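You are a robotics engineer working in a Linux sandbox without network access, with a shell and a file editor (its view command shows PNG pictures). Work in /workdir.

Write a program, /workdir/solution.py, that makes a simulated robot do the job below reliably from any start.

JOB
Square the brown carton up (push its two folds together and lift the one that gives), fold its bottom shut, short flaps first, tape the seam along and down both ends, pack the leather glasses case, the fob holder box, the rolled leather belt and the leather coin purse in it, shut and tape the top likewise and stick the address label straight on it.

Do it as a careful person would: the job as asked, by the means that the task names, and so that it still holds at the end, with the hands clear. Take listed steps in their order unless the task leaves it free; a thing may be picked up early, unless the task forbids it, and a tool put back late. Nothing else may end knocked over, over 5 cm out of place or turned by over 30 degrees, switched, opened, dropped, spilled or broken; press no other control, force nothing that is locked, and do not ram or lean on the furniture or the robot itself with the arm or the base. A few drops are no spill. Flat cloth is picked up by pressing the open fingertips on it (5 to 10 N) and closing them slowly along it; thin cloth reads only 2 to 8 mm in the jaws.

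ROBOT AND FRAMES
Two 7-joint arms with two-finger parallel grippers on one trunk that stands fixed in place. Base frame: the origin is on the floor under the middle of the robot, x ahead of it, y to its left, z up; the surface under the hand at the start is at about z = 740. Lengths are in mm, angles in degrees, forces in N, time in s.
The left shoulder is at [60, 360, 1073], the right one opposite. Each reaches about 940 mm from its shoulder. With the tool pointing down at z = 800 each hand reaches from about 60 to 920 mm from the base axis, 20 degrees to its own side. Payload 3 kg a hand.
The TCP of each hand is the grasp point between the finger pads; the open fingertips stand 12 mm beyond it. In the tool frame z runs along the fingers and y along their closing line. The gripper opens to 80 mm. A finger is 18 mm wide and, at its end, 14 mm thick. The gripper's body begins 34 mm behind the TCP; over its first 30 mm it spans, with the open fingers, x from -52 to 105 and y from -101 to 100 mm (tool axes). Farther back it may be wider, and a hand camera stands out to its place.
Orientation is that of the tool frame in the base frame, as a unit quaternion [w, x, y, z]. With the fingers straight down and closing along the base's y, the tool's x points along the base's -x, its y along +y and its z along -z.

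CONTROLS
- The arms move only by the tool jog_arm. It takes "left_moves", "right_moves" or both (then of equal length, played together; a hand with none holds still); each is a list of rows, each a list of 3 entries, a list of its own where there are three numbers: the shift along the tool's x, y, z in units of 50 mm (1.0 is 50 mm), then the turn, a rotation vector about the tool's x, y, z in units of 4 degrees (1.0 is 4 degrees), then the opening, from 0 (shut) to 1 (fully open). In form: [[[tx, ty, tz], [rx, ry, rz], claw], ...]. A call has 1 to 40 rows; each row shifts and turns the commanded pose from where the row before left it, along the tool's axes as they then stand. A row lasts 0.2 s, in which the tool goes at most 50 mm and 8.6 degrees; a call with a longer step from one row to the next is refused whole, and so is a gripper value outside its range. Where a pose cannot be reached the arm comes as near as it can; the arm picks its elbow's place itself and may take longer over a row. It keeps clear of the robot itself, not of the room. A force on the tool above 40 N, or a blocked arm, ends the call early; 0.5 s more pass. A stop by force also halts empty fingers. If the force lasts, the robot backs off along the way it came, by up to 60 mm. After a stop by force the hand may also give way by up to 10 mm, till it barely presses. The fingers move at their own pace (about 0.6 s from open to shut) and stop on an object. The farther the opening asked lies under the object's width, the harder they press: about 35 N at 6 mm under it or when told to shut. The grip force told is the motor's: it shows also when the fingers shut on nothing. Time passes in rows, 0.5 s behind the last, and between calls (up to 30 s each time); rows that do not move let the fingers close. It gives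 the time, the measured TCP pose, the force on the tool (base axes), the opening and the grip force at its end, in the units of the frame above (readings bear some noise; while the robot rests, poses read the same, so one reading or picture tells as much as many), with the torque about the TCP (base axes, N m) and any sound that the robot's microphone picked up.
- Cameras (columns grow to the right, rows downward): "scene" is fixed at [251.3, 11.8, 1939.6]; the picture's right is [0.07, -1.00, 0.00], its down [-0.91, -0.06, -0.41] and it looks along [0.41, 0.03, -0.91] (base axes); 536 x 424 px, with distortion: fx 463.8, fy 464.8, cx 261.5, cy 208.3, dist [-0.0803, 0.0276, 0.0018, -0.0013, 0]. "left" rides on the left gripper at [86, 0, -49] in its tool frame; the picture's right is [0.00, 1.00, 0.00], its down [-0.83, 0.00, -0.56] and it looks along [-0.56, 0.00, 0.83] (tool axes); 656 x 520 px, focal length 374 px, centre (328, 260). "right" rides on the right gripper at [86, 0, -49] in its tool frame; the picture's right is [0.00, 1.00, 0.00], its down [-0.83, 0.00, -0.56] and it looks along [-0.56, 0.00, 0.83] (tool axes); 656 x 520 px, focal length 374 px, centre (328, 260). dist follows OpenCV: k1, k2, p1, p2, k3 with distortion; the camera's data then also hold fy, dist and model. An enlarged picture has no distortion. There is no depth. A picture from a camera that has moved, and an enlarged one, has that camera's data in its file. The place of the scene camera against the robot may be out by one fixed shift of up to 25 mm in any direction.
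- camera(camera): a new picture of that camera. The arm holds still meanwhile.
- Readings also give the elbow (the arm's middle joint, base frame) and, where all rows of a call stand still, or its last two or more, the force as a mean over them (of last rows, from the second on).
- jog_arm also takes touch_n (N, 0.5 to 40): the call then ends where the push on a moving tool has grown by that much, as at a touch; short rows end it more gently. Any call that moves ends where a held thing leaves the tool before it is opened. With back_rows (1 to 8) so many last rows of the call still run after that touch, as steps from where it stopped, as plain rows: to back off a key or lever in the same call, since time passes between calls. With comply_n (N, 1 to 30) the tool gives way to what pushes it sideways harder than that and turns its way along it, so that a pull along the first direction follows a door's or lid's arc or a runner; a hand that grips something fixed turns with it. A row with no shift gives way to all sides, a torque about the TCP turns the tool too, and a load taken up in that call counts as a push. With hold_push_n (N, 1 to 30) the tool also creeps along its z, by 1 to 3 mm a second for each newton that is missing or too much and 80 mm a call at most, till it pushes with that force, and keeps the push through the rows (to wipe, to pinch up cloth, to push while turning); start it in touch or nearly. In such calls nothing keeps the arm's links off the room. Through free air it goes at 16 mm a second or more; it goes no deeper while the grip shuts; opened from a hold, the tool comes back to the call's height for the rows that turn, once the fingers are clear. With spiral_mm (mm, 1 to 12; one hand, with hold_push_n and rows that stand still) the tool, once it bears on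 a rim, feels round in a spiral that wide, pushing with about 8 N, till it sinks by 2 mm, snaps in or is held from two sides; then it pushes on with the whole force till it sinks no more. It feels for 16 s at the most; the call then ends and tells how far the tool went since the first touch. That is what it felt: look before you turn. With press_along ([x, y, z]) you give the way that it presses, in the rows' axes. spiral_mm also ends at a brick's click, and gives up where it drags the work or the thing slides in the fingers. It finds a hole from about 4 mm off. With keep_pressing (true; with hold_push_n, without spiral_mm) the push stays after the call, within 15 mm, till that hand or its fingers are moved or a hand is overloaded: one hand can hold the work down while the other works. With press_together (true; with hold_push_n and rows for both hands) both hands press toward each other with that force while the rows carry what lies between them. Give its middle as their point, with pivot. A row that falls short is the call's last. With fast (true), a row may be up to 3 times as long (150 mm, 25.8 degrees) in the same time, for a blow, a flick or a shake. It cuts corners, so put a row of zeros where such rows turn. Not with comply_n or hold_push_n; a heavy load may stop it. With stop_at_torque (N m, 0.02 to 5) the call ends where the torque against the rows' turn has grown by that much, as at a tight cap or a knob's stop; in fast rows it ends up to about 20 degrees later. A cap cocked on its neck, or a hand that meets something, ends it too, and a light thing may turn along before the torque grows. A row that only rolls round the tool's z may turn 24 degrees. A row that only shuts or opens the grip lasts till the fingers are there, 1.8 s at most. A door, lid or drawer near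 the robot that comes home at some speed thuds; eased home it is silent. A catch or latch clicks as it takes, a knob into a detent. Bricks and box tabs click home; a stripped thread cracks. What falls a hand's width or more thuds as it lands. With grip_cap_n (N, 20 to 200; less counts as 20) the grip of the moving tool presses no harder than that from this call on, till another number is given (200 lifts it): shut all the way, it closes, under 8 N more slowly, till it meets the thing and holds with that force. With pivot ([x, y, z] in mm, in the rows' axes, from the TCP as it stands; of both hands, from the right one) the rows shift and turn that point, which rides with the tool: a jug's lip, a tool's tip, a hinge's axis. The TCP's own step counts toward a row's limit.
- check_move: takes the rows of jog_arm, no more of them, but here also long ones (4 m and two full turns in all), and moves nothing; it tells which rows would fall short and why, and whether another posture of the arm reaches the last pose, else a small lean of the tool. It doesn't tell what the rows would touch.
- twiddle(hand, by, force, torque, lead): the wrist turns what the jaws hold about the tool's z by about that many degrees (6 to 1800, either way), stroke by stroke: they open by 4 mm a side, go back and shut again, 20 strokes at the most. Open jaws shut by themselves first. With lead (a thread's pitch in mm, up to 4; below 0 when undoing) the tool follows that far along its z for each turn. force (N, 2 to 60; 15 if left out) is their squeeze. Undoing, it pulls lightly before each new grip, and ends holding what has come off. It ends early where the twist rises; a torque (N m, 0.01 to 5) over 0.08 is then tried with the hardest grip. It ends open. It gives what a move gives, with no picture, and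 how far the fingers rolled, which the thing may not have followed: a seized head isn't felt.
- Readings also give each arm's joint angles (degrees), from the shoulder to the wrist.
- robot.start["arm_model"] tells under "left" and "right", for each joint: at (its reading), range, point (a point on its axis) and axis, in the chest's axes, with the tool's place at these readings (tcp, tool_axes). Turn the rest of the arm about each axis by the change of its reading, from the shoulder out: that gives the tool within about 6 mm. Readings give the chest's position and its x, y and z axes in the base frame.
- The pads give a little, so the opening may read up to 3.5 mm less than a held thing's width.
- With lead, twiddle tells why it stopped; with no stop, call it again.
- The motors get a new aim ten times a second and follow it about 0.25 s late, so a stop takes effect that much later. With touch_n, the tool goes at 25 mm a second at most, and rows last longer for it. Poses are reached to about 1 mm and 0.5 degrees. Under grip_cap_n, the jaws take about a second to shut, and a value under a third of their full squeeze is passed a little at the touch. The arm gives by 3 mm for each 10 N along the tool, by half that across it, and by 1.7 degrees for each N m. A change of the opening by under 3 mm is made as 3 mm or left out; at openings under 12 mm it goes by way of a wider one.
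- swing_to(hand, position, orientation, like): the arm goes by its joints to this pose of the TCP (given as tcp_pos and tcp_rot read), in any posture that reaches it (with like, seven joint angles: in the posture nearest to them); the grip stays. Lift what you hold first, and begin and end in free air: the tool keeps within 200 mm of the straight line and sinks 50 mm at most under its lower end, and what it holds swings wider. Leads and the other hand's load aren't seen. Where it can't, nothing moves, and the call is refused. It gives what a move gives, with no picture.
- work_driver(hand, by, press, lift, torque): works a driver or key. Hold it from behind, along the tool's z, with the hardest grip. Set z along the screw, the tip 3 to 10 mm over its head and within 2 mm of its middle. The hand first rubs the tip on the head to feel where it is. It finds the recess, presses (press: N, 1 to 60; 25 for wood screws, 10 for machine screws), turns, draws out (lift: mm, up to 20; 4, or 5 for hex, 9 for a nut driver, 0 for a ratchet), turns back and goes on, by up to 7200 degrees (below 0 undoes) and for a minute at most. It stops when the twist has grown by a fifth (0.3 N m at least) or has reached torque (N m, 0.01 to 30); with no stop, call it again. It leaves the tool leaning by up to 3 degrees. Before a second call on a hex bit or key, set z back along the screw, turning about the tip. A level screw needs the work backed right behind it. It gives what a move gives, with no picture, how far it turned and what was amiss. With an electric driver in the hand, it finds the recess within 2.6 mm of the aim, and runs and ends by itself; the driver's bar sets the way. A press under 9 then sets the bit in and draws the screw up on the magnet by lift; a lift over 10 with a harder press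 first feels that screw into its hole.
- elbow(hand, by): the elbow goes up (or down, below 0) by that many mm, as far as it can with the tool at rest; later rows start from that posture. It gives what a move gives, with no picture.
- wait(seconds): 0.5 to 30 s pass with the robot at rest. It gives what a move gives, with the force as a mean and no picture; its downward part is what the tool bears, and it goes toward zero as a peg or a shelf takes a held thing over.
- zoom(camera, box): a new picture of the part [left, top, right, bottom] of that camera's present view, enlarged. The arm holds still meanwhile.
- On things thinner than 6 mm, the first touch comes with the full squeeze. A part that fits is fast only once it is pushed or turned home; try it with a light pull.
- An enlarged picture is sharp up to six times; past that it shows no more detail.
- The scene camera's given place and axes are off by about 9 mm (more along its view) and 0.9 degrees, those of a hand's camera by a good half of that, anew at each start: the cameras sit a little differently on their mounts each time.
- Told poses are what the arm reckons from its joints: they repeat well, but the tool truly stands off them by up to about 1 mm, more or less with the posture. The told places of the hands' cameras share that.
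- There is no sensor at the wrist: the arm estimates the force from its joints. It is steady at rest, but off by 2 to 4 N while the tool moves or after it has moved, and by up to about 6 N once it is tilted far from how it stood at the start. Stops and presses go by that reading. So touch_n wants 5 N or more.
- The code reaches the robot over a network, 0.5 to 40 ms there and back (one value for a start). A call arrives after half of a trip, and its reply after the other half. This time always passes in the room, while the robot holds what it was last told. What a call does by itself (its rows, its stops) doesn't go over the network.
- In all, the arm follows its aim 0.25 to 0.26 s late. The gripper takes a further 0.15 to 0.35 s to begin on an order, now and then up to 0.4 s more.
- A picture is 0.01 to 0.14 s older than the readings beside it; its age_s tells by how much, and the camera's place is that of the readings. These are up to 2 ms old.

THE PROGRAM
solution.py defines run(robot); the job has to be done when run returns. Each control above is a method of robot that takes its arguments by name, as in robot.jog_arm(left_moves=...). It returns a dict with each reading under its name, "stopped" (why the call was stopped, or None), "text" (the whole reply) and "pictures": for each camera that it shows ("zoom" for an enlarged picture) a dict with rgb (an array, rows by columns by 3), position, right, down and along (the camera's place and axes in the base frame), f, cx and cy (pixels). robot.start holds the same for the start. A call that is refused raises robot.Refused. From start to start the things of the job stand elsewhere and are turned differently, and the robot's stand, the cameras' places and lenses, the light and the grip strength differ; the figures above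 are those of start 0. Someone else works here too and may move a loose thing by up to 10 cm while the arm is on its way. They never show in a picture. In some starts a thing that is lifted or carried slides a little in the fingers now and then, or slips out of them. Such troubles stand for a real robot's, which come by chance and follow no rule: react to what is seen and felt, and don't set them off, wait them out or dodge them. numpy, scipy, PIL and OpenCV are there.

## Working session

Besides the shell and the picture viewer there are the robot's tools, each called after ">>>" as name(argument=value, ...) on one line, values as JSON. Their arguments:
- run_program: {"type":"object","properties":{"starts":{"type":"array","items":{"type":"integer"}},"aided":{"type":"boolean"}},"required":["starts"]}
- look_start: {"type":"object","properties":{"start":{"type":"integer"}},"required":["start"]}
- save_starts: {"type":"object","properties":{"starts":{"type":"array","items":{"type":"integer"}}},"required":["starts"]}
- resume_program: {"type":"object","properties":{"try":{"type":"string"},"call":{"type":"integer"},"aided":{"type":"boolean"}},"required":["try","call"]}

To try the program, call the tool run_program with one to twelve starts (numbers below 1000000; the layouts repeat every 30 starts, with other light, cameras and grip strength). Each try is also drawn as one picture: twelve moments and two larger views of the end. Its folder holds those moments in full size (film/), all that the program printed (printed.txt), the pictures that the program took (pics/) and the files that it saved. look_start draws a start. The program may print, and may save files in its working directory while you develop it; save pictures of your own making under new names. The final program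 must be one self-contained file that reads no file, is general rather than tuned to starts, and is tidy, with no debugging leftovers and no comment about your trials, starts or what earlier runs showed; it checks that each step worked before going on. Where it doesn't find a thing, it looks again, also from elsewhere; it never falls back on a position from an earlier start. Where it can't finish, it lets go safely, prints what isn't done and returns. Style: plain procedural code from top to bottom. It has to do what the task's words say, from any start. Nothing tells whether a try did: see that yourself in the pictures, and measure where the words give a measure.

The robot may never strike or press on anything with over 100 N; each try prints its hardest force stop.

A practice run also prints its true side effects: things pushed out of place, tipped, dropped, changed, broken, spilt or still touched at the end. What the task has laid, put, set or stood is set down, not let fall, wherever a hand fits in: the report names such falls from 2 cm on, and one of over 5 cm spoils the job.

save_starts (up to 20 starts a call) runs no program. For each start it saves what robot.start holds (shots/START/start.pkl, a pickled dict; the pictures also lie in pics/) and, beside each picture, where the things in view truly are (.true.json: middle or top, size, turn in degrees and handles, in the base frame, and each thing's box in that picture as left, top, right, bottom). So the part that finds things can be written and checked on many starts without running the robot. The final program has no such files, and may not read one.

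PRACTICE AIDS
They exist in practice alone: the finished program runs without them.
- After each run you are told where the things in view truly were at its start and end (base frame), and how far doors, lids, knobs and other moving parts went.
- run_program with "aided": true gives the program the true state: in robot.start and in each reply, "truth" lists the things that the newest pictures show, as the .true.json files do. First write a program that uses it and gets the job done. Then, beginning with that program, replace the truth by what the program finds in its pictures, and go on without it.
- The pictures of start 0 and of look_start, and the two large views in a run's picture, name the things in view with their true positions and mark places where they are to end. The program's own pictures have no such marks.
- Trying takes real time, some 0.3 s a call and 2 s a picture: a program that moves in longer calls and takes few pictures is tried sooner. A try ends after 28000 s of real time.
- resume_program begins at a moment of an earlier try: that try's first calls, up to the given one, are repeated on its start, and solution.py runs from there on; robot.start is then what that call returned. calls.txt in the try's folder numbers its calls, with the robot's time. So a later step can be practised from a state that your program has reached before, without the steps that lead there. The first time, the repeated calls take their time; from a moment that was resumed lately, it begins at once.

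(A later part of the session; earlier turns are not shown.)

>>> run_program(starts=[60,61,62,63,64,65,66,67,68,69])

```text
start 60: the program ran to its end; ended at 1210 s after 495 calls; force stops 0; side effects: none; picture: runs/129_start60/film.png
truly, at the start (base frame, mm): brown carton middle [717.0, 59.0, 742.0], turned -82.0 degrees; leather glasses case middle [831.0, 333.0, 761.0], turned -95.0 degrees; brown carton inside top [676.0, 53.0, 813.0], turned -82.0 degrees; fob holder box middle [736.0, 336.0, 763.0], turned -88.0 degrees; rolled leather belt middle [642.0, 389.0, 760.0], turned 118.0 degrees; leather coin purse middle [642.0, 289.0, 757.0], turned -4.0 degrees; address label middle [746.0, -430.0, 815.0], turned -55.0 degrees; brown carton back bottom flap middle [653.0, -91.0, 751.0], turned to 0.0 degrees (shut 90.0, open 0.0); brown carton right bottom flap middle [661.0, -120.0, 744.0], turned to -0.0 degrees (shut 90.0, open 0.0); brown carton front bottom flap middle [634.0, 47.0, 742.0], turned to 0.0 degrees (shut 90.0, open 0.0); brown carton left bottom flap middle [634.0, 78.0, 748.0], turned to 0.0 degrees (shut 90.0, open 0.0); brown carton back wall middle [736.0, -80.0, 751.0], turned to 178.0 degrees (shut 90.0, open 0.0); order board middle [736.0, 336.0, 743.0], turned -92.0 degrees; brown carton left wall middle [713.0, 89.0, 748.0], turned to 2.0 degrees (shut 90.0, open 0.0); red tape gun middle [732.0, -251.0, 769.0], turned 1.0 degrees; brown carton back top flap middle [819.0, -68.0, 751.0], turned to 0.0 degrees (shut 90.0, open 0.0)
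truly, at the end (base frame, mm): brown carton middle [644.0, 32.0, 790.0], turned 1.0 degrees; address label middle [657.0, -15.0, 840.0], turned -89.0 degrees; brown carton back top flap middle [652.0, -76.0, 838.0], turned to 90.2 degrees (shut 90.0, open 0.0); brown carton back wall middle [652.0, -112.0, 790.0], turned to 92.7 degrees (shut 90.0, open 0.0); brown carton left top flap middle [582.0, -39.0, 834.0], turned to 89.9 degrees (shut 90.0, open 0.0); red tape gun middle [734.0, -251.0, 769.0], turned 1.0 degrees; brown carton right top flap middle [715.0, -41.0, 834.0], turned to 89.9 degrees (shut 90.0, open 0.0); brown carton front top flap middle [645.0, -4.0, 838.0], turned to 90.3 degrees (shut 90.0, open 0.0); brown carton left wall middle [547.0, -41.0, 790.0], turned to 87.3 degrees (shut 90.0, open 0.0); label feeder middle [768.0, -415.0, 777.0], turned -55.0 degrees; brown carton right wall middle [750.0, -39.0, 790.0], turned to 87.3 degrees (shut 90.0, open 0.0); order board middle [736.0, 336.0, 743.0], turned -92.0 degrees
truly, parts that move: brown carton back bottom flap turns from 90 (shut) to 0 (open) degrees: 0 at the start, -6.7 to 90.3 on the way, 90 at the end; brown carton right bottom flap turns from 90 (shut) to 0 (open) degrees: -0 at the start, -0 to 118.8 on the way, 89.7 at the end; brown carton front bottom flap turns from 90 (shut) to 0 (open) degrees: 0 at the start, -6.6 to 90.3 on the way, 90 at the end; brown carton left bottom flap turns from 90 (shut) to 0 (open) degrees: 0 at the start, 0 to 117.1 on the way, 89.7 at the end; brown carton back wall turns from 90 (shut) to 0 (open) degrees: 178 at the start, 45 to 178 on the way, 92.7 at the end; brown carton left wall turns from 90 (shut) to 0 (open) degrees: 2 at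 the start, 2 to 135 on the way, 87.3 at the end; brown carton back top flap turns from 90 (shut) to 0 (open) degrees: 0 at the start, -113.1 to 90.3 on the way, 90.2 at the end; brown carton left top flap turns from 90 (shut) to 0 (open) degrees: 0 at the start, 0 to 107.5 on the way, 89.9 at the end
While trying to open the carton and stand it on end: the carton did not open
The carton is packed, taped and labelled.

start 61: the program ran to its end; ended at 1249 s after 543 calls; force stops 0; side effects: none; picture: runs/129_start61/film.png
truly, at the start (base frame, mm): brown carton middle [688.0, 80.0, 742.0], turned -68.0 degrees; leather glasses case middle [833.0, 338.0, 761.0], turned -87.0 degrees; brown carton inside top [649.0, 65.0, 813.0], turned -68.0 degrees; fob holder box middle [738.0, 329.0, 763.0], turned -80.0 degrees; rolled leather belt middle [638.0, 369.0, 760.0], turned 126.0 degrees; leather coin purse middle [652.0, 270.0, 757.0], turned 4.0 degrees; address label middle [783.0, -413.0, 815.0], turned -104.0 degrees; order board middle [738.0, 329.0, 743.0], turned -84.0 degrees; brown carton left bottom flap middle [603.0, 79.0, 748.0], turned to 0.0 degrees (shut 90.0, open 0.0); brown carton left wall middle [677.0, 108.0, 748.0], turned to 2.0 degrees (shut 90.0, open 0.0); brown carton back bottom flap middle [661.0, -81.0, 751.0], turned to 0.0 degrees (shut 90.0, open 0.0); brown carton front bottom flap middle [610.0, 50.0, 742.0], turned to 0.0 degrees (shut 90.0, open 0.0); brown carton left top flap middle [752.0, 138.0, 748.0], turned to 0.0 degrees (shut 90.0, open 0.0); brown carton front top flap middle [766.0, 111.0, 742.0], turned to 0.0 degrees (shut 90.0, open 0.0); brown carton back wall middle [739.0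, -50.0, 751.0], turned to 178.0 degrees (shut 90.0, open 0.0); red tape gun middle [732.0, -253.0, 769.0], turned 2.0 degrees
truly, at the end (base frame, mm): brown carton middle [648.0, 38.0, 790.0], turned 0.0 degrees; address label middle [667.0, -6.0, 840.0], turned -91.0 degrees; brown carton front top flap middle [648.0, 2.0, 838.0], turned to 90.3 degrees (shut 90.0, open 0.0); brown carton left top flap middle [584.0, -32.0, 834.0], turned to 90.0 degrees (shut 90.0, open 0.0); order board middle [738.0, 329.0, 743.0], turned -84.0 degrees; brown carton right top flap middle [717.0, -36.0, 834.0], turned to 90.0 degrees (shut 90.0, open 0.0); brown carton back top flap middle [654.0, -70.0, 838.0], turned to 90.3 degrees (shut 90.0, open 0.0); brown carton left wall middle [549.0, -33.0, 790.0], turned to 87.3 degrees (shut 90.0, open 0.0); brown carton right wall middle [752.0, -34.0, 790.0], turned to 87.3 degrees (shut 90.0, open 0.0)
truly, parts that move: brown carton left bottom flap turns from 90 (shut) to 0 (open) degrees: 0 at the start, 0 to 119.8 on the way, 89.7 at the end; brown carton left wall turns from 90 (shut) to 0 (open) degrees: 2 at the start, 2 to 135 on the way, 87.3 at the end; brown carton back bottom flap turns from 90 (shut) to 0 (open) degrees: 0 at the start, -6.5 to 90.3 on the way, 90 at the end; brown carton front bottom flap turns from 90 (shut) to 0 (open) degrees: 0 at the start, -5.8 to 90.3 on the way, 90 at the end; brown carton left top flap turns from 90 (shut) to 0 (open) degrees: 0 at the start, 0 to 107.4 on the way, 90 at the end; brown carton front top flap turns from 90 (shut) to 0 (open) degrees: 0 at the start, -113.5 to 90.3 on the way, 90.3 at the end; brown carton back wall turns from 90 (shut) to 0 (open)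 degrees: 178 at the start, 45 to 178 on the way, 92.7 at the end; brown carton back top flap turns from 90 (shut) to 0 (open) degrees: 0 at the start, -113.7 to 90.3 on the way, 90.3 at the end
While trying to tape the top: stopped in row 8 (right hand): the held thing left the tool; the commanded pose is now the measured one
While trying to stick the label on: stopped in row 28 (right hand): the held thing left the tool; the commanded pose is now the measured one
While trying to stick the label on: the arm found no way to a pose
While trying to stick the label on: the arm found no way to a pose
While trying to stick the label on: the arm found no way to a pose
While trying to stick the label on: the arm found no way to a pose
While trying to stick the label on: the arm found no way to a pose
While trying to stick the label on: the arm found no way to a pose
While trying to stick the label on: the arm found no way to a pose
Not done: stick the label on; see that the tape gun is back

start 62: the program ran to its end; ended at 1116 s after 436 calls; force stops 0; side effects: none; picture: runs/129_start62/film.png
truly, at the start (base frame, mm): brown carton middle [706.0, 116.0, 742.0], turned -86.0 degrees; leather glasses case middle [825.0, 345.0, 761.0], turned -94.0 degrees; brown carton inside top [665.0, 113.0, 813.0], turned -86.0 degrees; fob holder box middle [730.0, 346.0, 763.0], turned -87.0 degrees; rolled leather belt middle [636.0, 398.0, 760.0], turned 119.0 degrees; leather coin purse middle [637.0, 298.0, 757.0], turned -3.0 degrees; address label middle [809.0, -433.0, 815.0], turned -95.0 degrees; order board middle [730.0, 346.0, 743.0], turned -91.0 degrees; brown carton left bottom flap middle [625.0, 140.0, 748.0], turned to 0.0 degrees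 (shut 90.0, open 0.0); brown carton back bottom flap middle [633.0, -30.0, 751.0], turned to 0.0 degrees (shut 90.0, open 0.0); brown carton right bottom flap middle [639.0, -59.0, 744.0], turned to -0.0 degrees (shut 90.0, open 0.0); brown carton front bottom flap middle [623.0, 110.0, 742.0], turned to 0.0 degrees (shut 90.0, open 0.0); brown carton left wall middle [704.0, 146.0, 748.0], turned to 2.0 degrees (shut 90.0, open 0.0); brown carton back wall middle [717.0, -24.0, 751.0], turned to 178.0 degrees (shut 90.0, open 0.0); brown carton left top flap middle [784.0, 152.0, 748.0], turned to 0.0 degrees (shut 90.0, open 0.0)
truly, at the end (base frame, mm): brown carton middle [642.0, 33.0, 790.0], turned 0.0 degrees; address label middle [649.0, -10.0, 840.0], turned -89.0 degrees; brown carton back top flap middle [649.0, -75.0, 838.0], turned to 90.2 degrees (shut 90.0, open 0.0); brown carton back wall middle [650.0, -110.0, 790.0], turned to 92.7 degrees (shut 90.0, open 0.0); brown carton left top flap middle [580.0, -37.0, 834.0], turned to 89.9 degrees (shut 90.0, open 0.0); red tape gun middle [731.0, -269.0, 769.0], turned 7.0 degrees; brown carton right top flap middle [712.0, -40.0, 834.0], turned to 89.9 degrees (shut 90.0, open 0.0); brown carton front top flap middle [642.0, -3.0, 838.0], turned to 90.3 degrees (shut 90.0, open 0.0); brown carton left wall middle [544.0, -39.0, 790.0], turned to 87.3 degrees (shut 90.0, open 0.0); brown carton right wall middle [748.0, -38.0, 790.0], turned to 87.3 degrees (shut 90.0, open 0.0); label feeder middle [835.0, -435.0, 777.0], turned -95.0 degrees; order board middle [730.0, 346.0, 743.0], turned -91.0 degrees
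truly, parts that move: brown carton left bottom flap turns from 90 (shut) to 0 (open) degrees: 0 at the start, 0 to 119.6 on the way, 89.7 at the end; brown carton back bottom flap turns from 90 (shut) to 0 (open) degrees: 0 at the start, -6.8 to 90.3 on the way, 90 at the end; brown carton right bottom flap turns from 90 (shut) to 0 (open) degrees: -0 at the start, -0 to 115.8 on the way, 89.7 at the end; brown carton front bottom flap turns from 90 (shut) to 0 (open) degrees: 0 at the start, -5.5 to 90.3 on the way, 90 at the end; brown carton left wall turns from 90 (shut) to 0 (open) degrees: 2 at the start, 2 to 135 on the way, 87.3 at the end; brown carton back wall turns from 90 (shut) to 0 (open) degrees: 178 at the start, 45 to 178 on the way, 92.7 at the end; brown carton left top flap turns from 90 (shut) to 0 (open) degrees: 0 at the start, 0 to 106.5 on the way, 89.9 at the end; brown carton front top flap turns from 90 (shut) to 0 (open) degrees: 0 at the start, -113.9 to 90.3 on the way, 90.3 at the end
The carton is packed, taped and labelled.

start 63: the program ran to its end; ended at 1179 s after 556 calls; force stops 0; side effects: none; picture: runs/129_start63/film.png
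truly, at the start (base frame, mm): brown carton middle [689.0, 90.0, 742.0], turned -87.0 degrees; leather glasses case middle [827.0, 321.0, 761.0], turned -96.0 degrees; brown carton inside top [647.0, 88.0, 813.0], turned -87.0 degrees; fob holder box middle [732.0, 325.0, 763.0], turned -89.0 degrees; rolled leather belt middle [639.0, 380.0, 760.0], turned 117.0 degrees; leather coin purse middle [638.0, 280.0, 757.0], turned -5.0 degrees; address label middle [771.0, -415.0, 815.0], turned -105.0 degrees; brown carton back bottom flap middle [613.0, -55.0, 751.0], turned to 0.0 degrees (shut 90.0, open 0.0); brown carton back wall middle [697.0, -50.0, 751.0], turned to 178.0 degrees (shut 90.0, open 0.0); order board middle [732.0, 325.0, 743.0], turned -93.0 degrees; red tape gun middle [739.0, -256.0, 769.0], turned -5.0 degrees; brown carton back top flap middle [781.0, -45.0, 751.0], turned to 0.0 degrees (shut 90.0, open 0.0); brown carton left bottom flap middle [607.0, 115.0, 748.0], turned to 0.0 degrees (shut 90.0, open 0.0); brown carton left wall middle [687.0, 120.0, 748.0], turned to 2.0 degrees (shut 90.0, open 0.0); brown carton front bottom flap middle [605.0, 85.0, 742.0], turned to 0.0 degrees (shut 90.0, open 0.0); brown carton front top flap middle [773.0, 95.0, 742.0], turned to 0.0 degrees (shut 90.0, open 0.0)
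truly, at the end (base frame, mm): brown carton middle [645.0, 36.0, 790.0], turned 0.0 degrees; leather glasses case middle [643.0, -39.0, 762.0], turned -180.0 degrees; fob holder box middle [602.0, -38.0, 794.0], turned -180.0 degrees; leather coin purse middle [691.0, -36.0, 816.0], turned 0.0 degrees; address label middle [771.0, -415.0, 815.0], turned -105.0 degrees; brown carton back top flap middle [653.0, -83.0, 864.0], turned to 43.1 degrees (shut 90.0, open 0.0); red tape gun middle [726.0, -244.0, 769.0], turned -150.0 degrees; brown carton back wall middle [653.0, -108.0, 790.0], turned to 92.7 degrees (shut 90.0, open 0.0); brown carton right top flap middle [715.0, -37.0, 835.0], turned to 88.4 degrees (shut 90.0, open 0.0); brown carton left top flap middle [583.0, -35.0, 835.0], turned to 88.5 degrees (shut 90.0, open 0.0); brown carton front top flap middle [645.0, 11.0, 864.0], turned to 44.1 degrees (shut 90.0, open 0.0); brown carton right wall middle [751.0, -35.0, 790.0], turned to 87.3 degrees (shut 90.0, open 0.0); brown carton left wall middle [547.0, -37.0, 790.0], turned to 87.3 degrees (shut 90.0, open 0.0); brown carton back bottom flap middle [652.0, -72.0, 742.0], turned to 90.0 degrees (shut 90.0, open 0.0); label feeder middle [796.0, -422.0, 777.0], turned -105.0 degrees; order board middle [732.0, 325.0, 743.0], turned -93.0 degrees
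truly, parts that move: brown carton back bottom flap turns from 90 (shut) to 0 (open) degrees: 0 at the start, -6.6 to 90.3 on the way, 90 at the end; brown carton back wall turns from 90 (shut) to 0 (open) degrees: 178 at the start, 45 to 178 on the way, 92.7 at the end; brown carton back top flap turns from 90 (shut) to 0 (open) degrees: 0 at the start, -115.2 to 90.3 on the way, 43.1 at the end; brown carton left bottom flap turns from 90 (shut) to 0 (open) degrees: 0 at the start, 0 to 118.2 on the way, 89.7 at the end; brown carton left wall turns from 90 (shut) to 0 (open) degrees: 2 at the start, 2 to 135 on the way, 87.3 at the end; brown carton front bottom flap turns from 90 (shut) to 0 (open) degrees: 0 at the start, -5.6 to 90.3 on the way, 90 at the end; brown carton front top flap turns from 90 (shut) to 0 (open) degrees: 0 at the start, -113.1 to 90.3 on the way, 44.1 at the end; brown carton left top flap turns from 90 (shut) to 0 (open) degrees: 0 at the start, 0 to 107.4 on the way, 88.5 at the end
While trying to tape the bottom: stopped in row 9 (right hand): the held thing left the tool; the commanded pose is now the measured one
While trying to tape the bottom: a pose was out of reach
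While trying to pack the glasses case: stopped in row 4 (left hand): the held thing left the tool; the commanded pose is now the measured one
While trying to tape the top: a pose was out of reach
While trying to tape the top: a pose was out of reach
While trying to tape the top: a pose was out of reach
While trying to tape the top: a pose was out of reach
While trying to tape the top: a pose was out of reach
While trying to tape the top: a pose was out of reach
While trying to tape the top: a pose was out of reach
While trying to tape the top: a pose was out of reach
Not done: tape the top; peel the label; stick the label on; see that the tape gun is back

start 64: the program ran to its end; ended at 1356 s after 551 calls; force stops 0; side effects: none; picture: runs/129_start64/film.png
truly, at the start (base frame, mm): brown carton middle [712.0, 93.0, 742.0], turned -81.0 degrees; leather glasses case middle [825.0, 335.0, 761.0], turned -93.0 degrees; brown carton inside top [670.0, 86.0, 813.0], turned -81.0 degrees; fob holder box middle [730.0, 335.0, 763.0], turned -86.0 degrees; rolled leather belt middle [635.0, 385.0, 760.0], turned 120.0 degrees; leather coin purse middle [638.0, 285.0, 757.0], turned -2.0 degrees; address label middle [773.0, -411.0, 815.0], turned -112.0 degrees; order board middle [730.0, 335.0, 743.0], turned -90.0 degrees; brown carton back bottom flap middle [650.0, -58.0, 751.0], turned to 0.0 degrees (shut 90.0, open 0.0); brown carton right bottom flap middle [659.0, -88.0, 744.0], turned to -0.0 degrees (shut 90.0, open 0.0); brown carton left bottom flap middle [628.0, 110.0, 748.0], turned to 0.0 degrees (shut 90.0, open 0.0); brown carton front bottom flap middle [629.0, 80.0, 742.0], turned to 0.0 degrees (shut 90.0,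 open 0.0); brown carton left wall middle [707.0, 122.0, 748.0], turned to 2.0 degrees (shut 90.0, open 0.0)
truly, at the end (base frame, mm): brown carton middle [651.0, 33.0, 790.0], turned 0.0 degrees; address label middle [665.0, -8.0, 840.0], turned -90.0 degrees; brown carton back top flap middle [657.0, -74.0, 838.0], turned to 90.2 degrees (shut 90.0, open 0.0); brown carton back wall middle [657.0, -110.0, 790.0], turned to 92.7 degrees (shut 90.0, open 0.0); brown carton left top flap middle [588.0, -37.0, 834.0], turned to 89.9 degrees (shut 90.0, open 0.0); red tape gun middle [727.0, -253.0, 769.0], turned 2.0 degrees; brown carton right top flap middle [720.0, -40.0, 834.0], turned to 89.9 degrees (shut 90.0, open 0.0); brown carton front top flap middle [651.0, -2.0, 838.0], turned to 90.3 degrees (shut 90.0, open 0.0); brown carton left wall middle [552.0, -39.0, 790.0], turned to 87.3 degrees (shut 90.0, open 0.0); label feeder middle [796.0, -420.0, 777.0], turned -112.0 degrees; brown carton right wall middle [756.0, -38.0, 790.0], turned to 87.3 degrees (shut 90.0, open 0.0); order board middle [730.0, 335.0, 743.0], turned -90.0 degrees
truly, parts that move: brown carton back bottom flap turns from 90 (shut) to 0 (open) degrees: 0 at the start, -6.6 to 90.3 on the way, 90 at the end; brown carton right bottom flap turns from 90 (shut) to 0 (open) degrees: -0 at the start, -0 to 117.3 on the way, 89.7 at the end; brown carton left bottom flap turns from 90 (shut) to 0 (open) degrees: 0 at the start, 0 to 115.8 on the way, 89.7 at the end; brown carton front bottom flap turns from 90 (shut) to 0 (open) degrees: 0 at the start, -5.3 to 90.3 on the way, 90 at the end; brown carton left wall turns from 90 (shut) to 0 (open) degrees: 2 at the start, 2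 to 135 on the way, 87.3 at the end; brown carton left top flap turns from 90 (shut) to 0 (open) degrees: 0 at the start, 0 to 107.5 on the way, 89.9 at the end; brown carton front top flap turns from 90 (shut) to 0 (open) degrees: 0 at the start, -114.6 to 90.3 on the way, 90.3 at the end; brown carton back wall turns from 90 (shut) to 0 (open) degrees: 178 at the start, 45 to 178 on the way, 92.7 at the end
While trying to pack the belt: stopped in row 7 (left hand): the held thing left the tool; the commanded pose is now the measured one
The carton is packed, taped and labelled.

start 65: the program ran to its end; ended at 1206 s after 474 calls; force stops 0; side effects: none; picture: runs/129_start65/film.png
truly, at the start (base frame, mm): brown carton middle [736.0, 91.0, 742.0], turned -99.0 degrees; leather glasses case middle [825.0, 335.0, 761.0], turned -93.0 degrees; brown carton inside top [694.0, 98.0, 813.0], turned -99.0 degrees; fob holder box middle [730.0, 335.0, 763.0], turned -86.0 degrees; rolled leather belt middle [635.0, 385.0, 760.0], turned 120.0 degrees; leather coin purse middle [638.0, 285.0, 757.0], turned -2.0 degrees; address label middle [808.0, -418.0, 815.0], turned -68.0 degrees; brown carton back bottom flap middle [631.0, -34.0, 751.0], turned to 0.0 degrees (shut 90.0, open 0.0); brown carton right bottom flap middle [630.0, -64.0, 744.0], turned to -0.0 degrees (shut 90.0, open 0.0); brown carton back wall middle [713.0, -47.0, 751.0], turned to 178.0 degrees (shut 90.0, open 0.0); brown carton left bottom flap middle [662.0, 134.0, 748.0], turned to 0.0 degrees (shut 90.0, open 0.0); brown carton front bottom flap middle [653.0, 105.0, 742.0], turned to 0.0 degrees (shut 90.0, open 0.0); order board middle [730.0, 335.0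, 743.0], turned -90.0 degrees; red tape gun middle [707.0, -242.0, 769.0], turned -3.0 degrees; brown carton back top flap middle [796.0, -60.0, 751.0], turned to 0.0 degrees (shut 90.0, open 0.0); brown carton left wall middle [740.0, 121.0, 748.0], turned to 2.0 degrees (shut 90.0, open 0.0)
truly, at the end (base frame, mm): brown carton middle [644.0, 34.0, 790.0], turned 0.0 degrees; address label middle [664.0, -10.0, 840.0], turned -89.0 degrees; brown carton back top flap middle [652.0, -74.0, 838.0], turned to 90.2 degrees (shut 90.0, open 0.0); brown carton back wall middle [652.0, -109.0, 790.0], turned to 92.7 degrees (shut 90.0, open 0.0); red tape gun middle [710.0, -244.0, 769.0], turned -3.0 degrees; brown carton left top flap middle [582.0, -37.0, 834.0], turned to 89.9 degrees (shut 90.0, open 0.0); brown carton right top flap middle [714.0, -39.0, 834.0], turned to 89.9 degrees (shut 90.0, open 0.0); brown carton front top flap middle [644.0, -2.0, 838.0], turned to 90.3 degrees (shut 90.0, open 0.0); brown carton left wall middle [546.0, -39.0, 790.0], turned to 87.3 degrees (shut 90.0, open 0.0); brown carton right wall middle [750.0, -37.0, 790.0], turned to 87.3 degrees (shut 90.0, open 0.0); label feeder middle [833.0, -409.0, 777.0], turned -68.0 degrees; order board middle [730.0, 335.0, 743.0], turned -90.0 degrees
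truly, parts that move: brown carton back bottom flap turns from 90 (shut) to 0 (open) degrees: 0 at the start, -6.8 to 90.3 on the way, 90 at the end; brown carton right bottom flap turns from 90 (shut) to 0 (open) degrees: -0 at the start, -0 to 116.2 on the way, 89.7 at the end; brown carton back wall turns from 90 (shut) to 0 (open) degrees: 178 at the start, 45 to 178 on the way, 92.7 at the end; brown carton left bottom flap turns from 90 (shut) to 0 (open) degrees: 0 at the start, 0 to 118.2 on the way, 89.7 at the end; brown carton front bottom flap turns from 90 (shut) to 0 (open) degrees: 0 at the start, -5.3 to 90.3 on the way, 90 at the end; brown carton back top flap turns from 90 (shut) to 0 (open) degrees: 0 at the start, -113.4 to 90.3 on the way, 90.2 at the end; brown carton left wall turns from 90 (shut) to 0 (open) degrees: 2 at the start, 2 to 135 on the way, 87.3 at the end; brown carton left top flap turns from 90 (shut) to 0 (open) degrees: 0 at the start, -0.1 to 107.4 on the way, 89.9 at the end
The carton is packed, taped and labelled.

start 66: the program ran to its end; ended at 1068 s after 423 calls; force stops 0; side effects: none; picture: runs/129_start66/film.png
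truly, at the start (base frame, mm): leather glasses case middle [835.0, 342.0, 761.0], turned -94.0 degrees; brown carton inside top [671.0, 100.0, 813.0], turned -113.0 degrees; fob holder box middle [740.0, 344.0, 763.0], turned -87.0 degrees; rolled leather belt middle [646.0, 397.0, 760.0], turned 119.0 degrees; leather coin purse middle [647.0, 297.0, 757.0], turned -3.0 degrees; address label middle [787.0, -418.0, 815.0], turned -120.0 degrees; brown carton back bottom flap middle [578.0, -13.0, 751.0], turned to 0.0 degrees (shut 90.0, open 0.0); brown carton right bottom flap middle [570.0, -43.0, 744.0], turned to -0.0 degrees (shut 90.0, open 0.0); brown carton left bottom flap middle [648.0, 142.0, 748.0], turned to 0.0 degrees (shut 90.0, open 0.0); brown carton front bottom flap middle [632.0, 116.0, 742.0], turned to 0.0 degrees (shut 90.0, open 0.0); brown carton back wall middle [656.0, -46.0, 751.0], turned to 178.0 degrees (shut 90.0, open 0.0); brown carton left wall middle [721.0, 111.0, 748.0], turned to 2.0 degrees (shut 90.0, open 0.0); order board middle [740.0, 344.0, 743.0], turned -91.0 degrees
truly, at the end (base frame, mm): brown carton middle [643.0, 34.0, 790.0], turned 1.0 degrees; address label middle [652.0, -8.0, 840.0], turned -89.0 degrees; brown carton back top flap middle [651.0, -73.0, 838.0], turned to 90.2 degrees (shut 90.0, open 0.0); brown carton back wall middle [651.0, -109.0, 790.0], turned to 92.7 degrees (shut 90.0, open 0.0); brown carton left top flap middle [581.0, -37.0, 834.0], turned to 89.9 degrees (shut 90.0, open 0.0); red tape gun middle [729.0, -251.0, 769.0], turned -1.0 degrees; brown carton right top flap middle [713.0, -38.0, 834.0], turned to 89.9 degrees (shut 90.0, open 0.0); brown carton front top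 flap middle [643.0, -1.0, 838.0], turned to 90.3 degrees (shut 90.0, open 0.0); brown carton left wall middle [545.0, -39.0, 790.0], turned to 87.3 degrees (shut 90.0, open 0.0); brown carton right wall middle [749.0, -36.0, 790.0], turned to 87.3 degrees (shut 90.0, open 0.0); label feeder middle [810.0, -431.0, 777.0], turned -119.0 degrees; order board middle [740.0, 344.0, 743.0], turned -91.0 degrees
truly, parts that move: brown carton back bottom flap turns from 90 (shut) to 0 (open) degrees: 0 at the start, -6.8 to 90.3 on the way, 90 at the end; brown carton right bottom flap turns from 90 (shut) to 0 (open) degrees: -0 at the start, -0 to 115.9 on the way, 89.7 at the end; brown carton left bottom flap turns from 90 (shut) to 0 (open) degrees: 0 at the start, 0 to 116.7 on the way, 89.7 at the end; brown carton front bottom flap turns from 90 (shut) to 0 (open) degrees: 0 at the start, -4.2 to 90.3 on the way, 90 at the end; brown carton back wall turns from 90 (shut) to 0 (open) degrees: 178 at the start, 45 to 178 on the way, 92.7 at the end; brown carton left wall turns from 90 (shut) to 0 (open) degrees: 2 at the start, 2 to 135 on the way, 87.3 at the end; brown carton left top flap turns from 90 (shut) to 0 (open) degrees: 0 at the start, -0.1 to 107.5 on the way, 89.9 at the end; brown carton front top flap turns from 90 (shut) to 0 (open) degrees: 0 at the start, -114.1 to 90.3 on the way, 90.3 at the end
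The carton is packed, taped and labelled.

start 67: the program ran to its end; ended at 1071 s after 425 calls; force stops 0; side effects: none; picture: runs/129_start67/film.png
truly, at the start (base frame, mm): brown carton middle [747.0, 72.0, 742.0], turned -105.0 degrees; leather glasses case middle [829.0, 329.0, 761.0], turned -89.0 degrees; brown carton inside top [706.0, 83.0, 813.0], turned -105.0 degrees; fob holder box middle [734.0, 322.0, 763.0], turned -82.0 degrees; rolled leather belt middle [636.0, 365.0, 760.0], turned 124.0 degrees; leather coin purse middle [646.0, 265.0, 757.0], turned 2.0 degrees; address label middle [775.0, -399.0, 815.0], turned -99.0 degrees; brown carton right bottom flap middle [626.0, -72.0, 744.0], turned to -0.0 degrees (shut 90.0, open 0.0); brown carton back bottom flap middle [630.0, -42.0, 751.0], turned to 0.0 degrees (shut 90.0, open 0.0); brown carton right wall middle [703.0, -93.0, 744.0], turned to 2.0 degrees (shut 90.0, open 0.0); brown carton back wall middle [711.0, -64.0, 751.0], turned to 178.0 degrees (shut 90.0, open 0.0); red tape gun middle [732.0, -248.0, 769.0], turned -2.0 degrees; order board middle [734.0, 322.0, 743.0], turned -86.0 degrees; brown carton back top flap middle [792.0, -85.0, 751.0], turned to 0.0 degrees (shut 90.0, open 0.0); brown carton left bottom flap middle [678.0, 121.0, 748.0], turned to 0.0 degrees (shut 90.0, open 0.0); brown carton front bottom flap middle [666.0, 93.0, 742.0], turned to 0.0 degrees (shut 90.0, open 0.0)
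truly, at the end (base frame, mm): brown carton middle [645.0, 39.0, 790.0], turned 0.0 degrees; address label middle [650.0, -4.0, 840.0], turned -89.0 degrees; brown carton back top flap middle [652.0, -69.0, 838.0], turned to 90.2 degrees (shut 90.0, open 0.0); brown carton back wall middle [652.0, -105.0, 790.0], turned to 92.7 degrees (shut 90.0, open 0.0); brown carton left top flap middle [582.0, -32.0, 834.0], turned to 89.9 degrees (shut 90.0, open 0.0); red tape gun middle [733.0, -249.0, 769.0], turned -2.0 degrees; brown carton right top flap middle [715.0, -34.0, 834.0], turned to 89.9 degrees (shut 90.0, open 0.0); brown carton front top flap middle [645.0, 3.0, 838.0], turned to 90.3 degrees (shut 90.0, open 0.0); brown carton left wall middle [547.0, -33.0, 790.0], turned to 87.3 degrees (shut 90.0, open 0.0); label feeder middle [801.0, -403.0, 777.0], turned -99.0 degrees; brown carton right wall middle [750.0, -33.0, 790.0], turned to 87.3 degrees (shut 90.0, open 0.0); order board middle [734.0, 322.0, 743.0], turned -86.0 degrees
truly, parts that move: brown carton right bottom flap turns from 90 (shut) to 0 (open) degrees: -0 at the start, -0 to 116.7 on the way, 89.7 at the end; brown carton back bottom flap turns from 90 (shut) to 0 (open) degrees: 0 at the start, -6.9 to 90.3 on the way, 90 at the end; brown carton right wall turns from 90 (shut) to 0 (open) degrees: 2 at the start, 2 to 135 on the way, 87.3 at the end; brown carton back wall turns from 90 (shut) to 0 (open) degrees: 178 at the start, 45 to 178 on the way, 92.7 at the end; brown carton back top flap turns from 90 (shut) to 0 (open) degrees: 0 at the start, -114.5 to 90.3 on the way, 90.2 at the end; brown carton left bottom flap turns from 90 (shut) to 0 (open) degrees: 0 at the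 start, 0 to 119.7 on the way, 89.7 at the end; brown carton front bottom flap turns from 90 (shut) to 0 (open) degrees: 0 at the start, -5.9 to 90.3 on the way, 90 at the end; brown carton left wall turns from 90 (shut) to 0 (open) degrees: 2 at the start, 2 to 135 on the way, 87.3 at the end
The carton is packed, taped and labelled.

start 68: the program ran to its end; ended at 1064 s after 419 calls; force stops 0; side effects: none; picture: runs/129_start68/film.png
truly, at the start (base frame, mm): brown carton middle [747.0, 74.0, 742.0], turned -105.0 degrees; leather glasses case middle [813.0, 311.0, 761.0], turned -92.0 degrees; brown carton inside top [706.0, 85.0, 813.0], turned -105.0 degrees; fob holder box middle [718.0, 310.0, 763.0], turned -85.0 degrees; rolled leather belt middle [623.0, 359.0, 760.0], turned 121.0 degrees; leather coin purse middle [627.0, 259.0, 757.0], turned -1.0 degrees; address label middle [732.0, -425.0, 815.0], turned -78.0 degrees; brown carton right bottom flap middle [624.0, -69.0, 744.0], turned to -0.0 degrees (shut 90.0, open 0.0); brown carton back bottom flap middle [629.0, -39.0, 751.0], turned to 0.0 degrees (shut 90.0, open 0.0); brown carton back wall middle [709.0, -61.0, 751.0], turned to 178.0 degrees (shut 90.0, open 0.0); red tape gun middle [729.0, -243.0, 769.0], turned -5.0 degrees; brown carton back top flap middle [790.0, -83.0, 751.0], turned to 0.0 degrees (shut 90.0, open 0.0); brown carton front bottom flap middle [666.0, 96.0, 742.0], turned to 0.0 degrees (shut 90.0, open 0.0); brown carton left bottom flap middle [677.0, 124.0, 748.0], turned to 0.0 degrees (shut 90.0, open 0.0); brown carton left wall middle [755.0, 103.0, 748.0], turned to 2.0 degrees (shut 90.0, open 0.0); brown carton front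 top flap middle [827.0, 52.0, 742.0], turned to 0.0 degrees (shut 90.0, open 0.0)
truly, at the end (base frame, mm): brown carton middle [641.0, 32.0, 790.0], turned 1.0 degrees; address label middle [653.0, -13.0, 840.0], turned -89.0 degrees; brown carton back top flap middle [649.0, -76.0, 838.0], turned to 90.2 degrees (shut 90.0, open 0.0); brown carton back wall middle [649.0, -112.0, 790.0], turned to 92.7 degrees (shut 90.0, open 0.0); brown carton left top flap middle [579.0, -39.0, 834.0], turned to 89.9 degrees (shut 90.0, open 0.0); red tape gun middle [730.0, -245.0, 769.0], turned -6.0 degrees; brown carton right top flap middle [711.0, -40.0, 834.0], turned to 89.9 degrees (shut 90.0, open 0.0); brown carton front top flap middle [641.0, -4.0, 838.0], turned to 90.2 degrees (shut 90.0, open 0.0); brown carton left wall middle [543.0, -41.0, 790.0], turned to 87.3 degrees (shut 90.0, open 0.0); label feeder middle [758.0, -421.0, 777.0], turned -78.0 degrees; brown carton right wall middle [747.0, -38.0, 790.0], turned to 87.3 degrees (shut 90.0, open 0.0); order board middle [718.0, 310.0, 743.0], turned -89.0 degrees
truly, parts that move: brown carton right bottom flap turns from 90 (shut) to 0 (open) degrees: -0 at the start, -0 to 115.8 on the way, 89.7 at the end; brown carton back bottom flap turns from 90 (shut) to 0 (open) degrees: 0 at the start, -6.8 to 90.3 on the way, 90 at the end; brown carton back wall turns from 90 (shut) to 0 (open) degrees: 178 at the start, 45 to 178 on the way, 92.7 at the end; brown carton back top flap turns from 90 (shut) to 0 (open) degrees: 0 at the start, -112.3 to 90.3 on the way, 90.2 at the end; brown carton front bottom flap turns from 90 (shut) to 0 (open) degrees: 0 at the start, -4.4 to 90.3 on the way,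 90 at the end; brown carton left bottom flap turns from 90 (shut) to 0 (open) degrees: 0 at the start, 0 to 115.7 on the way, 89.7 at the end; brown carton left wall turns from 90 (shut) to 0 (open) degrees: 2 at the start, 2 to 135 on the way, 87.3 at the end; brown carton front top flap turns from 90 (shut) to 0 (open) degrees: 0 at the start, -111.1 to 90.3 on the way, 90.2 at the end
The carton is packed, taped and labelled.

start 69: the program ran to its end; ended at 1158 s after 486 calls; force stops 0; side effects: none; picture: runs/129_start69/film.png
truly, at the start (base frame, mm): brown carton middle [715.0, 66.0, 742.0], turned -105.0 degrees; leather glasses case middle [836.0, 332.0, 761.0], turned -88.0 degrees; brown carton inside top [674.0, 77.0, 813.0], turned -105.0 degrees; fob holder box middle [742.0, 323.0, 763.0], turned -81.0 degrees; rolled leather belt middle [642.0, 364.0, 760.0], turned 125.0 degrees; leather coin purse middle [655.0, 265.0, 757.0], turned 3.0 degrees; address label middle [791.0, -431.0, 815.0], turned -99.0 degrees; order board middle [742.0, 323.0, 743.0], turned -85.0 degrees; brown carton right bottom flap middle [593.0, -77.0, 744.0], turned to -0.0 degrees (shut 90.0, open 0.0); brown carton back bottom flap middle [597.0, -47.0, 751.0], turned to 0.0 degrees (shut 90.0, open 0.0); brown carton back wall middle [678.0, -69.0, 751.0], turned to 178.0 degrees (shut 90.0, open 0.0); brown carton left bottom flap middle [645.0, 116.0, 748.0], turned to 0.0 degrees (shut 90.0, open 0.0); brown carton back top flap middle [759.0, -91.0, 751.0], turned to 0.0 degrees (shut 90.0, open 0.0); red tape gun middle [739.0, -262.0, 769.0], turned 3.0 degrees; brown carton front bottom flap middle [634.0, 88.0, 742.0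], turned to 0.0 degrees (shut 90.0, open 0.0); brown carton left wall middle [723.0, 95.0, 748.0], turned to 2.0 degrees (shut 90.0, open 0.0)
truly, at the end (base frame, mm): brown carton middle [646.0, 33.0, 790.0], turned 0.0 degrees; address label middle [664.0, -10.0, 840.0], turned -90.0 degrees; brown carton front top flap middle [646.0, -2.0, 838.0], turned to 90.3 degrees (shut 90.0, open 0.0); brown carton left top flap middle [584.0, -37.0, 834.0], turned to 89.9 degrees (shut 90.0, open 0.0); order board middle [742.0, 323.0, 743.0], turned -85.0 degrees; brown carton right top flap middle [716.0, -39.0, 834.0], turned to 89.9 degrees (shut 90.0, open 0.0); brown carton back top flap middle [653.0, -75.0, 838.0], turned to 90.3 degrees (shut 90.0, open 0.0); brown carton left wall middle [548.0, -39.0, 790.0], turned to 87.3 degrees (shut 90.0, open 0.0)
truly, parts that move: brown carton right bottom flap turns from 90 (shut) to 0 (open) degrees: -0 at the start, -0 to 116.3 on the way, 89.7 at the end; brown carton back bottom flap turns from 90 (shut) to 0 (open) degrees: 0 at the start, -6.9 to 90.3 on the way, 90 at the end; brown carton back wall turns from 90 (shut) to 0 (open) degrees: 178 at the start, 45 to 178 on the way, 92.7 at the end; brown carton left bottom flap turns from 90 (shut) to 0 (open) degrees: 0 at the start, 0 to 120.4 on the way, 89.7 at the end; brown carton back top flap turns from 90 (shut) to 0 (open) degrees: 0 at the start, -113.8 to 90.3 on the way, 90.3 at the end; brown carton front bottom flap turns from 90 (shut) to 0 (open) degrees: 0 at the start, -4.6 to 90.3 on the way, 90 at the end; brown carton left wall turns from 90 (shut) to 0 (open) degrees: 2 at the start, 2 to 135 on the way, 87.3 at the end; brown carton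 left top flap turns from 90 (shut) to 0 (open) degrees: 0 at the start, 0 to 107.4 on the way, 89.9 at the end
While trying to stick the label on: stopped in row 5 (right hand): the held thing left the tool; the commanded pose is now the measured one
While trying to stick the label on: a pose was out of reach
While trying to stick the label on: a pose was out of reach
While trying to stick the label on: the arm found no way to a pose
While trying to stick the label on: the arm found no way to a pose
While trying to stick the label on: the arm found no way to a pose
While trying to stick the label on: the arm found no way to a pose
While trying to stick the label on: the arm found no way to a pose
Not done: stick the label on; see that the tape gun is back
```

```bash
cd /workdir; ls runs/129_start61 runs/129_start61/film; ls runs/129_start61/pics | tail -12; tail -75 runs/129_start61/calls.txt | head -40 | cut -c1-200
```

```text
runs/129_start61:
calls.txt
film
film.png
pics
printed.txt
solution.py

runs/129_start61/film:
00_0s.png
01_39s.png
02_81s.png
03_120s.png
04_173s.png
05_277s.png
06_388s.png
07_545s.png
08_749s.png
09_960s.png
10_1122s.png
11_1249s.png
561_left.json
561_left.png
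562_right.json
562_right.png
574_left.json
574_left.png
575_right.json
575_right.png
587_left.json
587_left.png
588_right.json
588_right.png
446 1104.8 s jog_arm
447 1105.8 s jog_arm
448 1107.1 s jog_arm
449 1111.1 s jog_arm
450 1112.1 s jog_arm
451 1114.7 s swing_to
452 1119.4 s swing_to
453 1119.4 s camera
454 1119.4 s camera
455 1121.9 s swing_to
456 1126.7 s swing_to
457 1129.4 s jog_arm
458 1130.8 s jog_arm
459 1132.1 s jog_arm
460 1133.0 s jog_arm
461 1135.0 s swing_to
462 1139.1 s swing_to
463 1139.1 s camera
464 1139.2 s camera
465 1142.2 s swing_to
466 1147.8 s swing_to
467 1150.5 s jog_arm
468 1151.8 s jog_arm
469 1153.2 s jog_arm
470 1154.9 s jog_arm
471 1156.8 s swing_to
472 1160.7 s swing_to
473 1160.8 s camera
474 1160.8 s camera
475 1163.3 s swing_to
476 1168.1 s swing_to
477 1170.8 s jog_arm
478 1172.2 s jog_arm
479 1173.5 s jog_arm
480 1174.4 s jog_arm
481 1175.6 s swing_to
482 1179.6 s swing_to
483 1179.6 s camera
484 1179.6 s camera
485 1182.1 s swing_to
```

View /workdir/runs/129_start61/film.png

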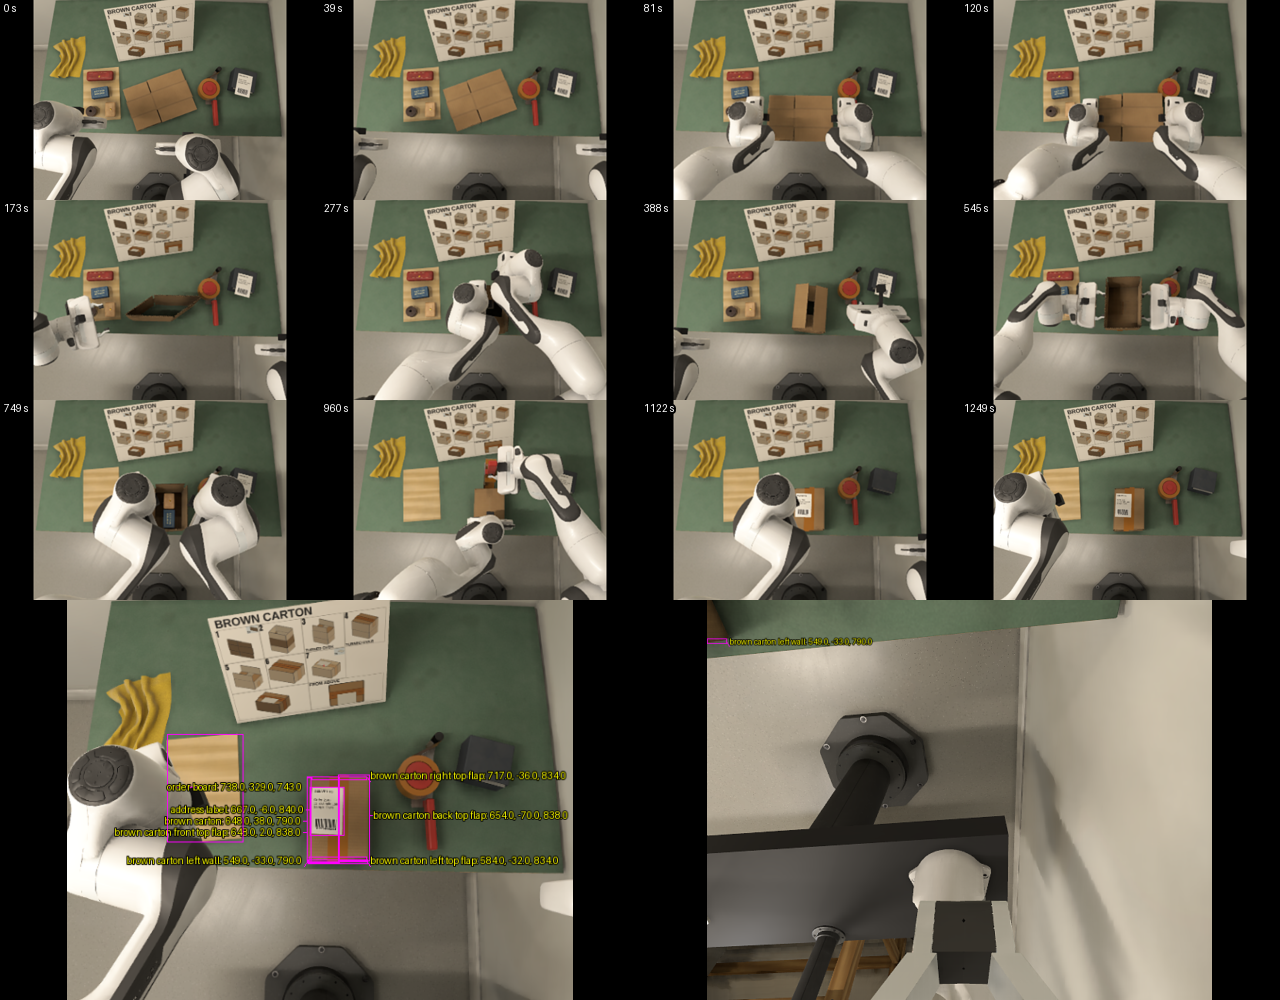

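```bash
cd /workdir; sed -n 415,447p runs/129_start61/calls.txt | tr '\n' ';'; echo; grep -n . runs/129_start69/calls.txt | sed -n 385,440p | cut -d: -f2 | tr '\n' ';'; echo; ls runs/129_start61/pics | grep png | tail -30 | tr '\n' ' '; echo;  ls runs/129_start69/pics | grep png | tail -24 | tr '\n' ' '; cat runs/129_start61/pics/588_right.json | head -c 900
```

```text
415 1039.2 s swing_to;416 1039.2 s camera;417 1039.3 s camera;418 1042.1 s jog_arm;419 1045.5 s swing_to;420 1048.2 s jog_arm;421 1048.2 s camera;422 1050.0 s jog_arm;423 1051.8 s swing_to;424 1055.5 s jog_arm;425 1055.5 s camera;426 1058.0 s swing_to;427 1062.5 s swing_to;428 1064.5 s jog_arm;429 1064.5 s camera;430 1068.5 s swing_to;431 1070.0 s jog_arm;432 1070.0 s camera;433 1071.5 s jog_arm;434 1071.5 s camera;435 1073.9 s jog_arm;436 1077.0 s jog_arm;437 1078.1 s jog_arm;438 1081.9 s jog_arm;439 1084.2 s jog_arm;440 1084.2 s camera;441 1088.1 s swing_to;442 1092.9 s swing_to;443 1095.3 s swing_to;444 1097.2 s jog_arm;445 1103.5 s jog_arm;446 1104.8 s jog_arm;447 1105.8 s jog_arm;
385 990.8 s camera;386 993.4 s swing_to;387 997.9 s swing_to;388 999.8 s jog_arm;389 999.8 s camera;390 1003.1 s swing_to;391 1004.8 s jog_arm;392 1004.8 s camera;393 1006.2 s jog_arm;394 1006.2 s camera;395 1008.6 s jog_arm;396 1012.8 s jog_arm;397 1013.9 s jog_arm;398 1017.6 s jog_arm;399 1020.0 s jog_arm;400 1020.0 s camera;401 1027.8 s swing_to;402 1029.8 s jog_arm;403 1035.9 s jog_arm;404 1040.3 s swing_to;405 1043.2 s jog_arm;406 1044.9 s jog_arm;407 1046.2 s jog_arm;408 1047.7 s jog_arm;409 1049.1 s jog_arm;410 1050.6 s jog_arm;411 1052.2 s jog_arm;412 1052.9 s jog_arm;413 1053.7 s jog_arm;414 1054.6 s jog_arm;415 1055.3 s jog_arm;416 1056.0 s jog_arm;417 1056.8 s jog_arm;418 1057.5 s jog_arm;419 1058.4 s jog_arm;420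 1059.1 s jog_arm;421 1061.5 s jog_arm;422 1066.1 s swing_to;423 1070.7 s swing_to;424 1070.8 s camera;425 1070.8 s camera;426 1073.2 s swing_to;427 1078.0 s swing_to;428 1080.1 s jog_arm;429 1081.5 s jog_arm;430 1082.8 s jog_arm;431 1083.7 s jog_arm;432 1085.0 s swing_to;433 1089.0 s swing_to;434 1089.0 s camera;435 1089.0 s camera;436 1091.5 s swing_to;437 1096.3 s swing_to;438 1098.5 s jog_arm;439 1099.8 s jog_arm;440 1101.0 s jog_arm;
417_right.png 421_left.png 422_right.png 427_right.png 429_right.png 431_right.png 435_right.png 441_right.png 467_left.png 468_right.png 472_right.png 476_left.png 481_right.png 484_right.png 486_right.png 492_right.png 507_left.png 508_right.png 521_left.png 522_right.png 534_left.png 535_right.png 547_left.png 548_right.png 561_left.png 562_right.png 574_left.png 575_right.png 587_left.png 588_right.png 
381_right.png 386_right.png 388_right.png 390_right.png 394_right.png 401_right.png 426_left.png 427_right.png 431_right.png 435_left.png 440_right.png 443_right.png 445_right.png 451_right.png 476_left.png 477_right.png 489_left.png 490_right.png 503_left.png 504_right.png 516_left.png 517_right.png 529_left.png 530_right.png {"position": [568.6, -208.7, 1164.1], "right": [-0.9065, 0.4222, -0.0021], "down": [0.349, 0.752, 0.5594], "along": [0.2377, 0.5064, -0.829], "f": 373.6, "cx": 328.0, "cy": 260.0, "age_s": 0.082}
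```

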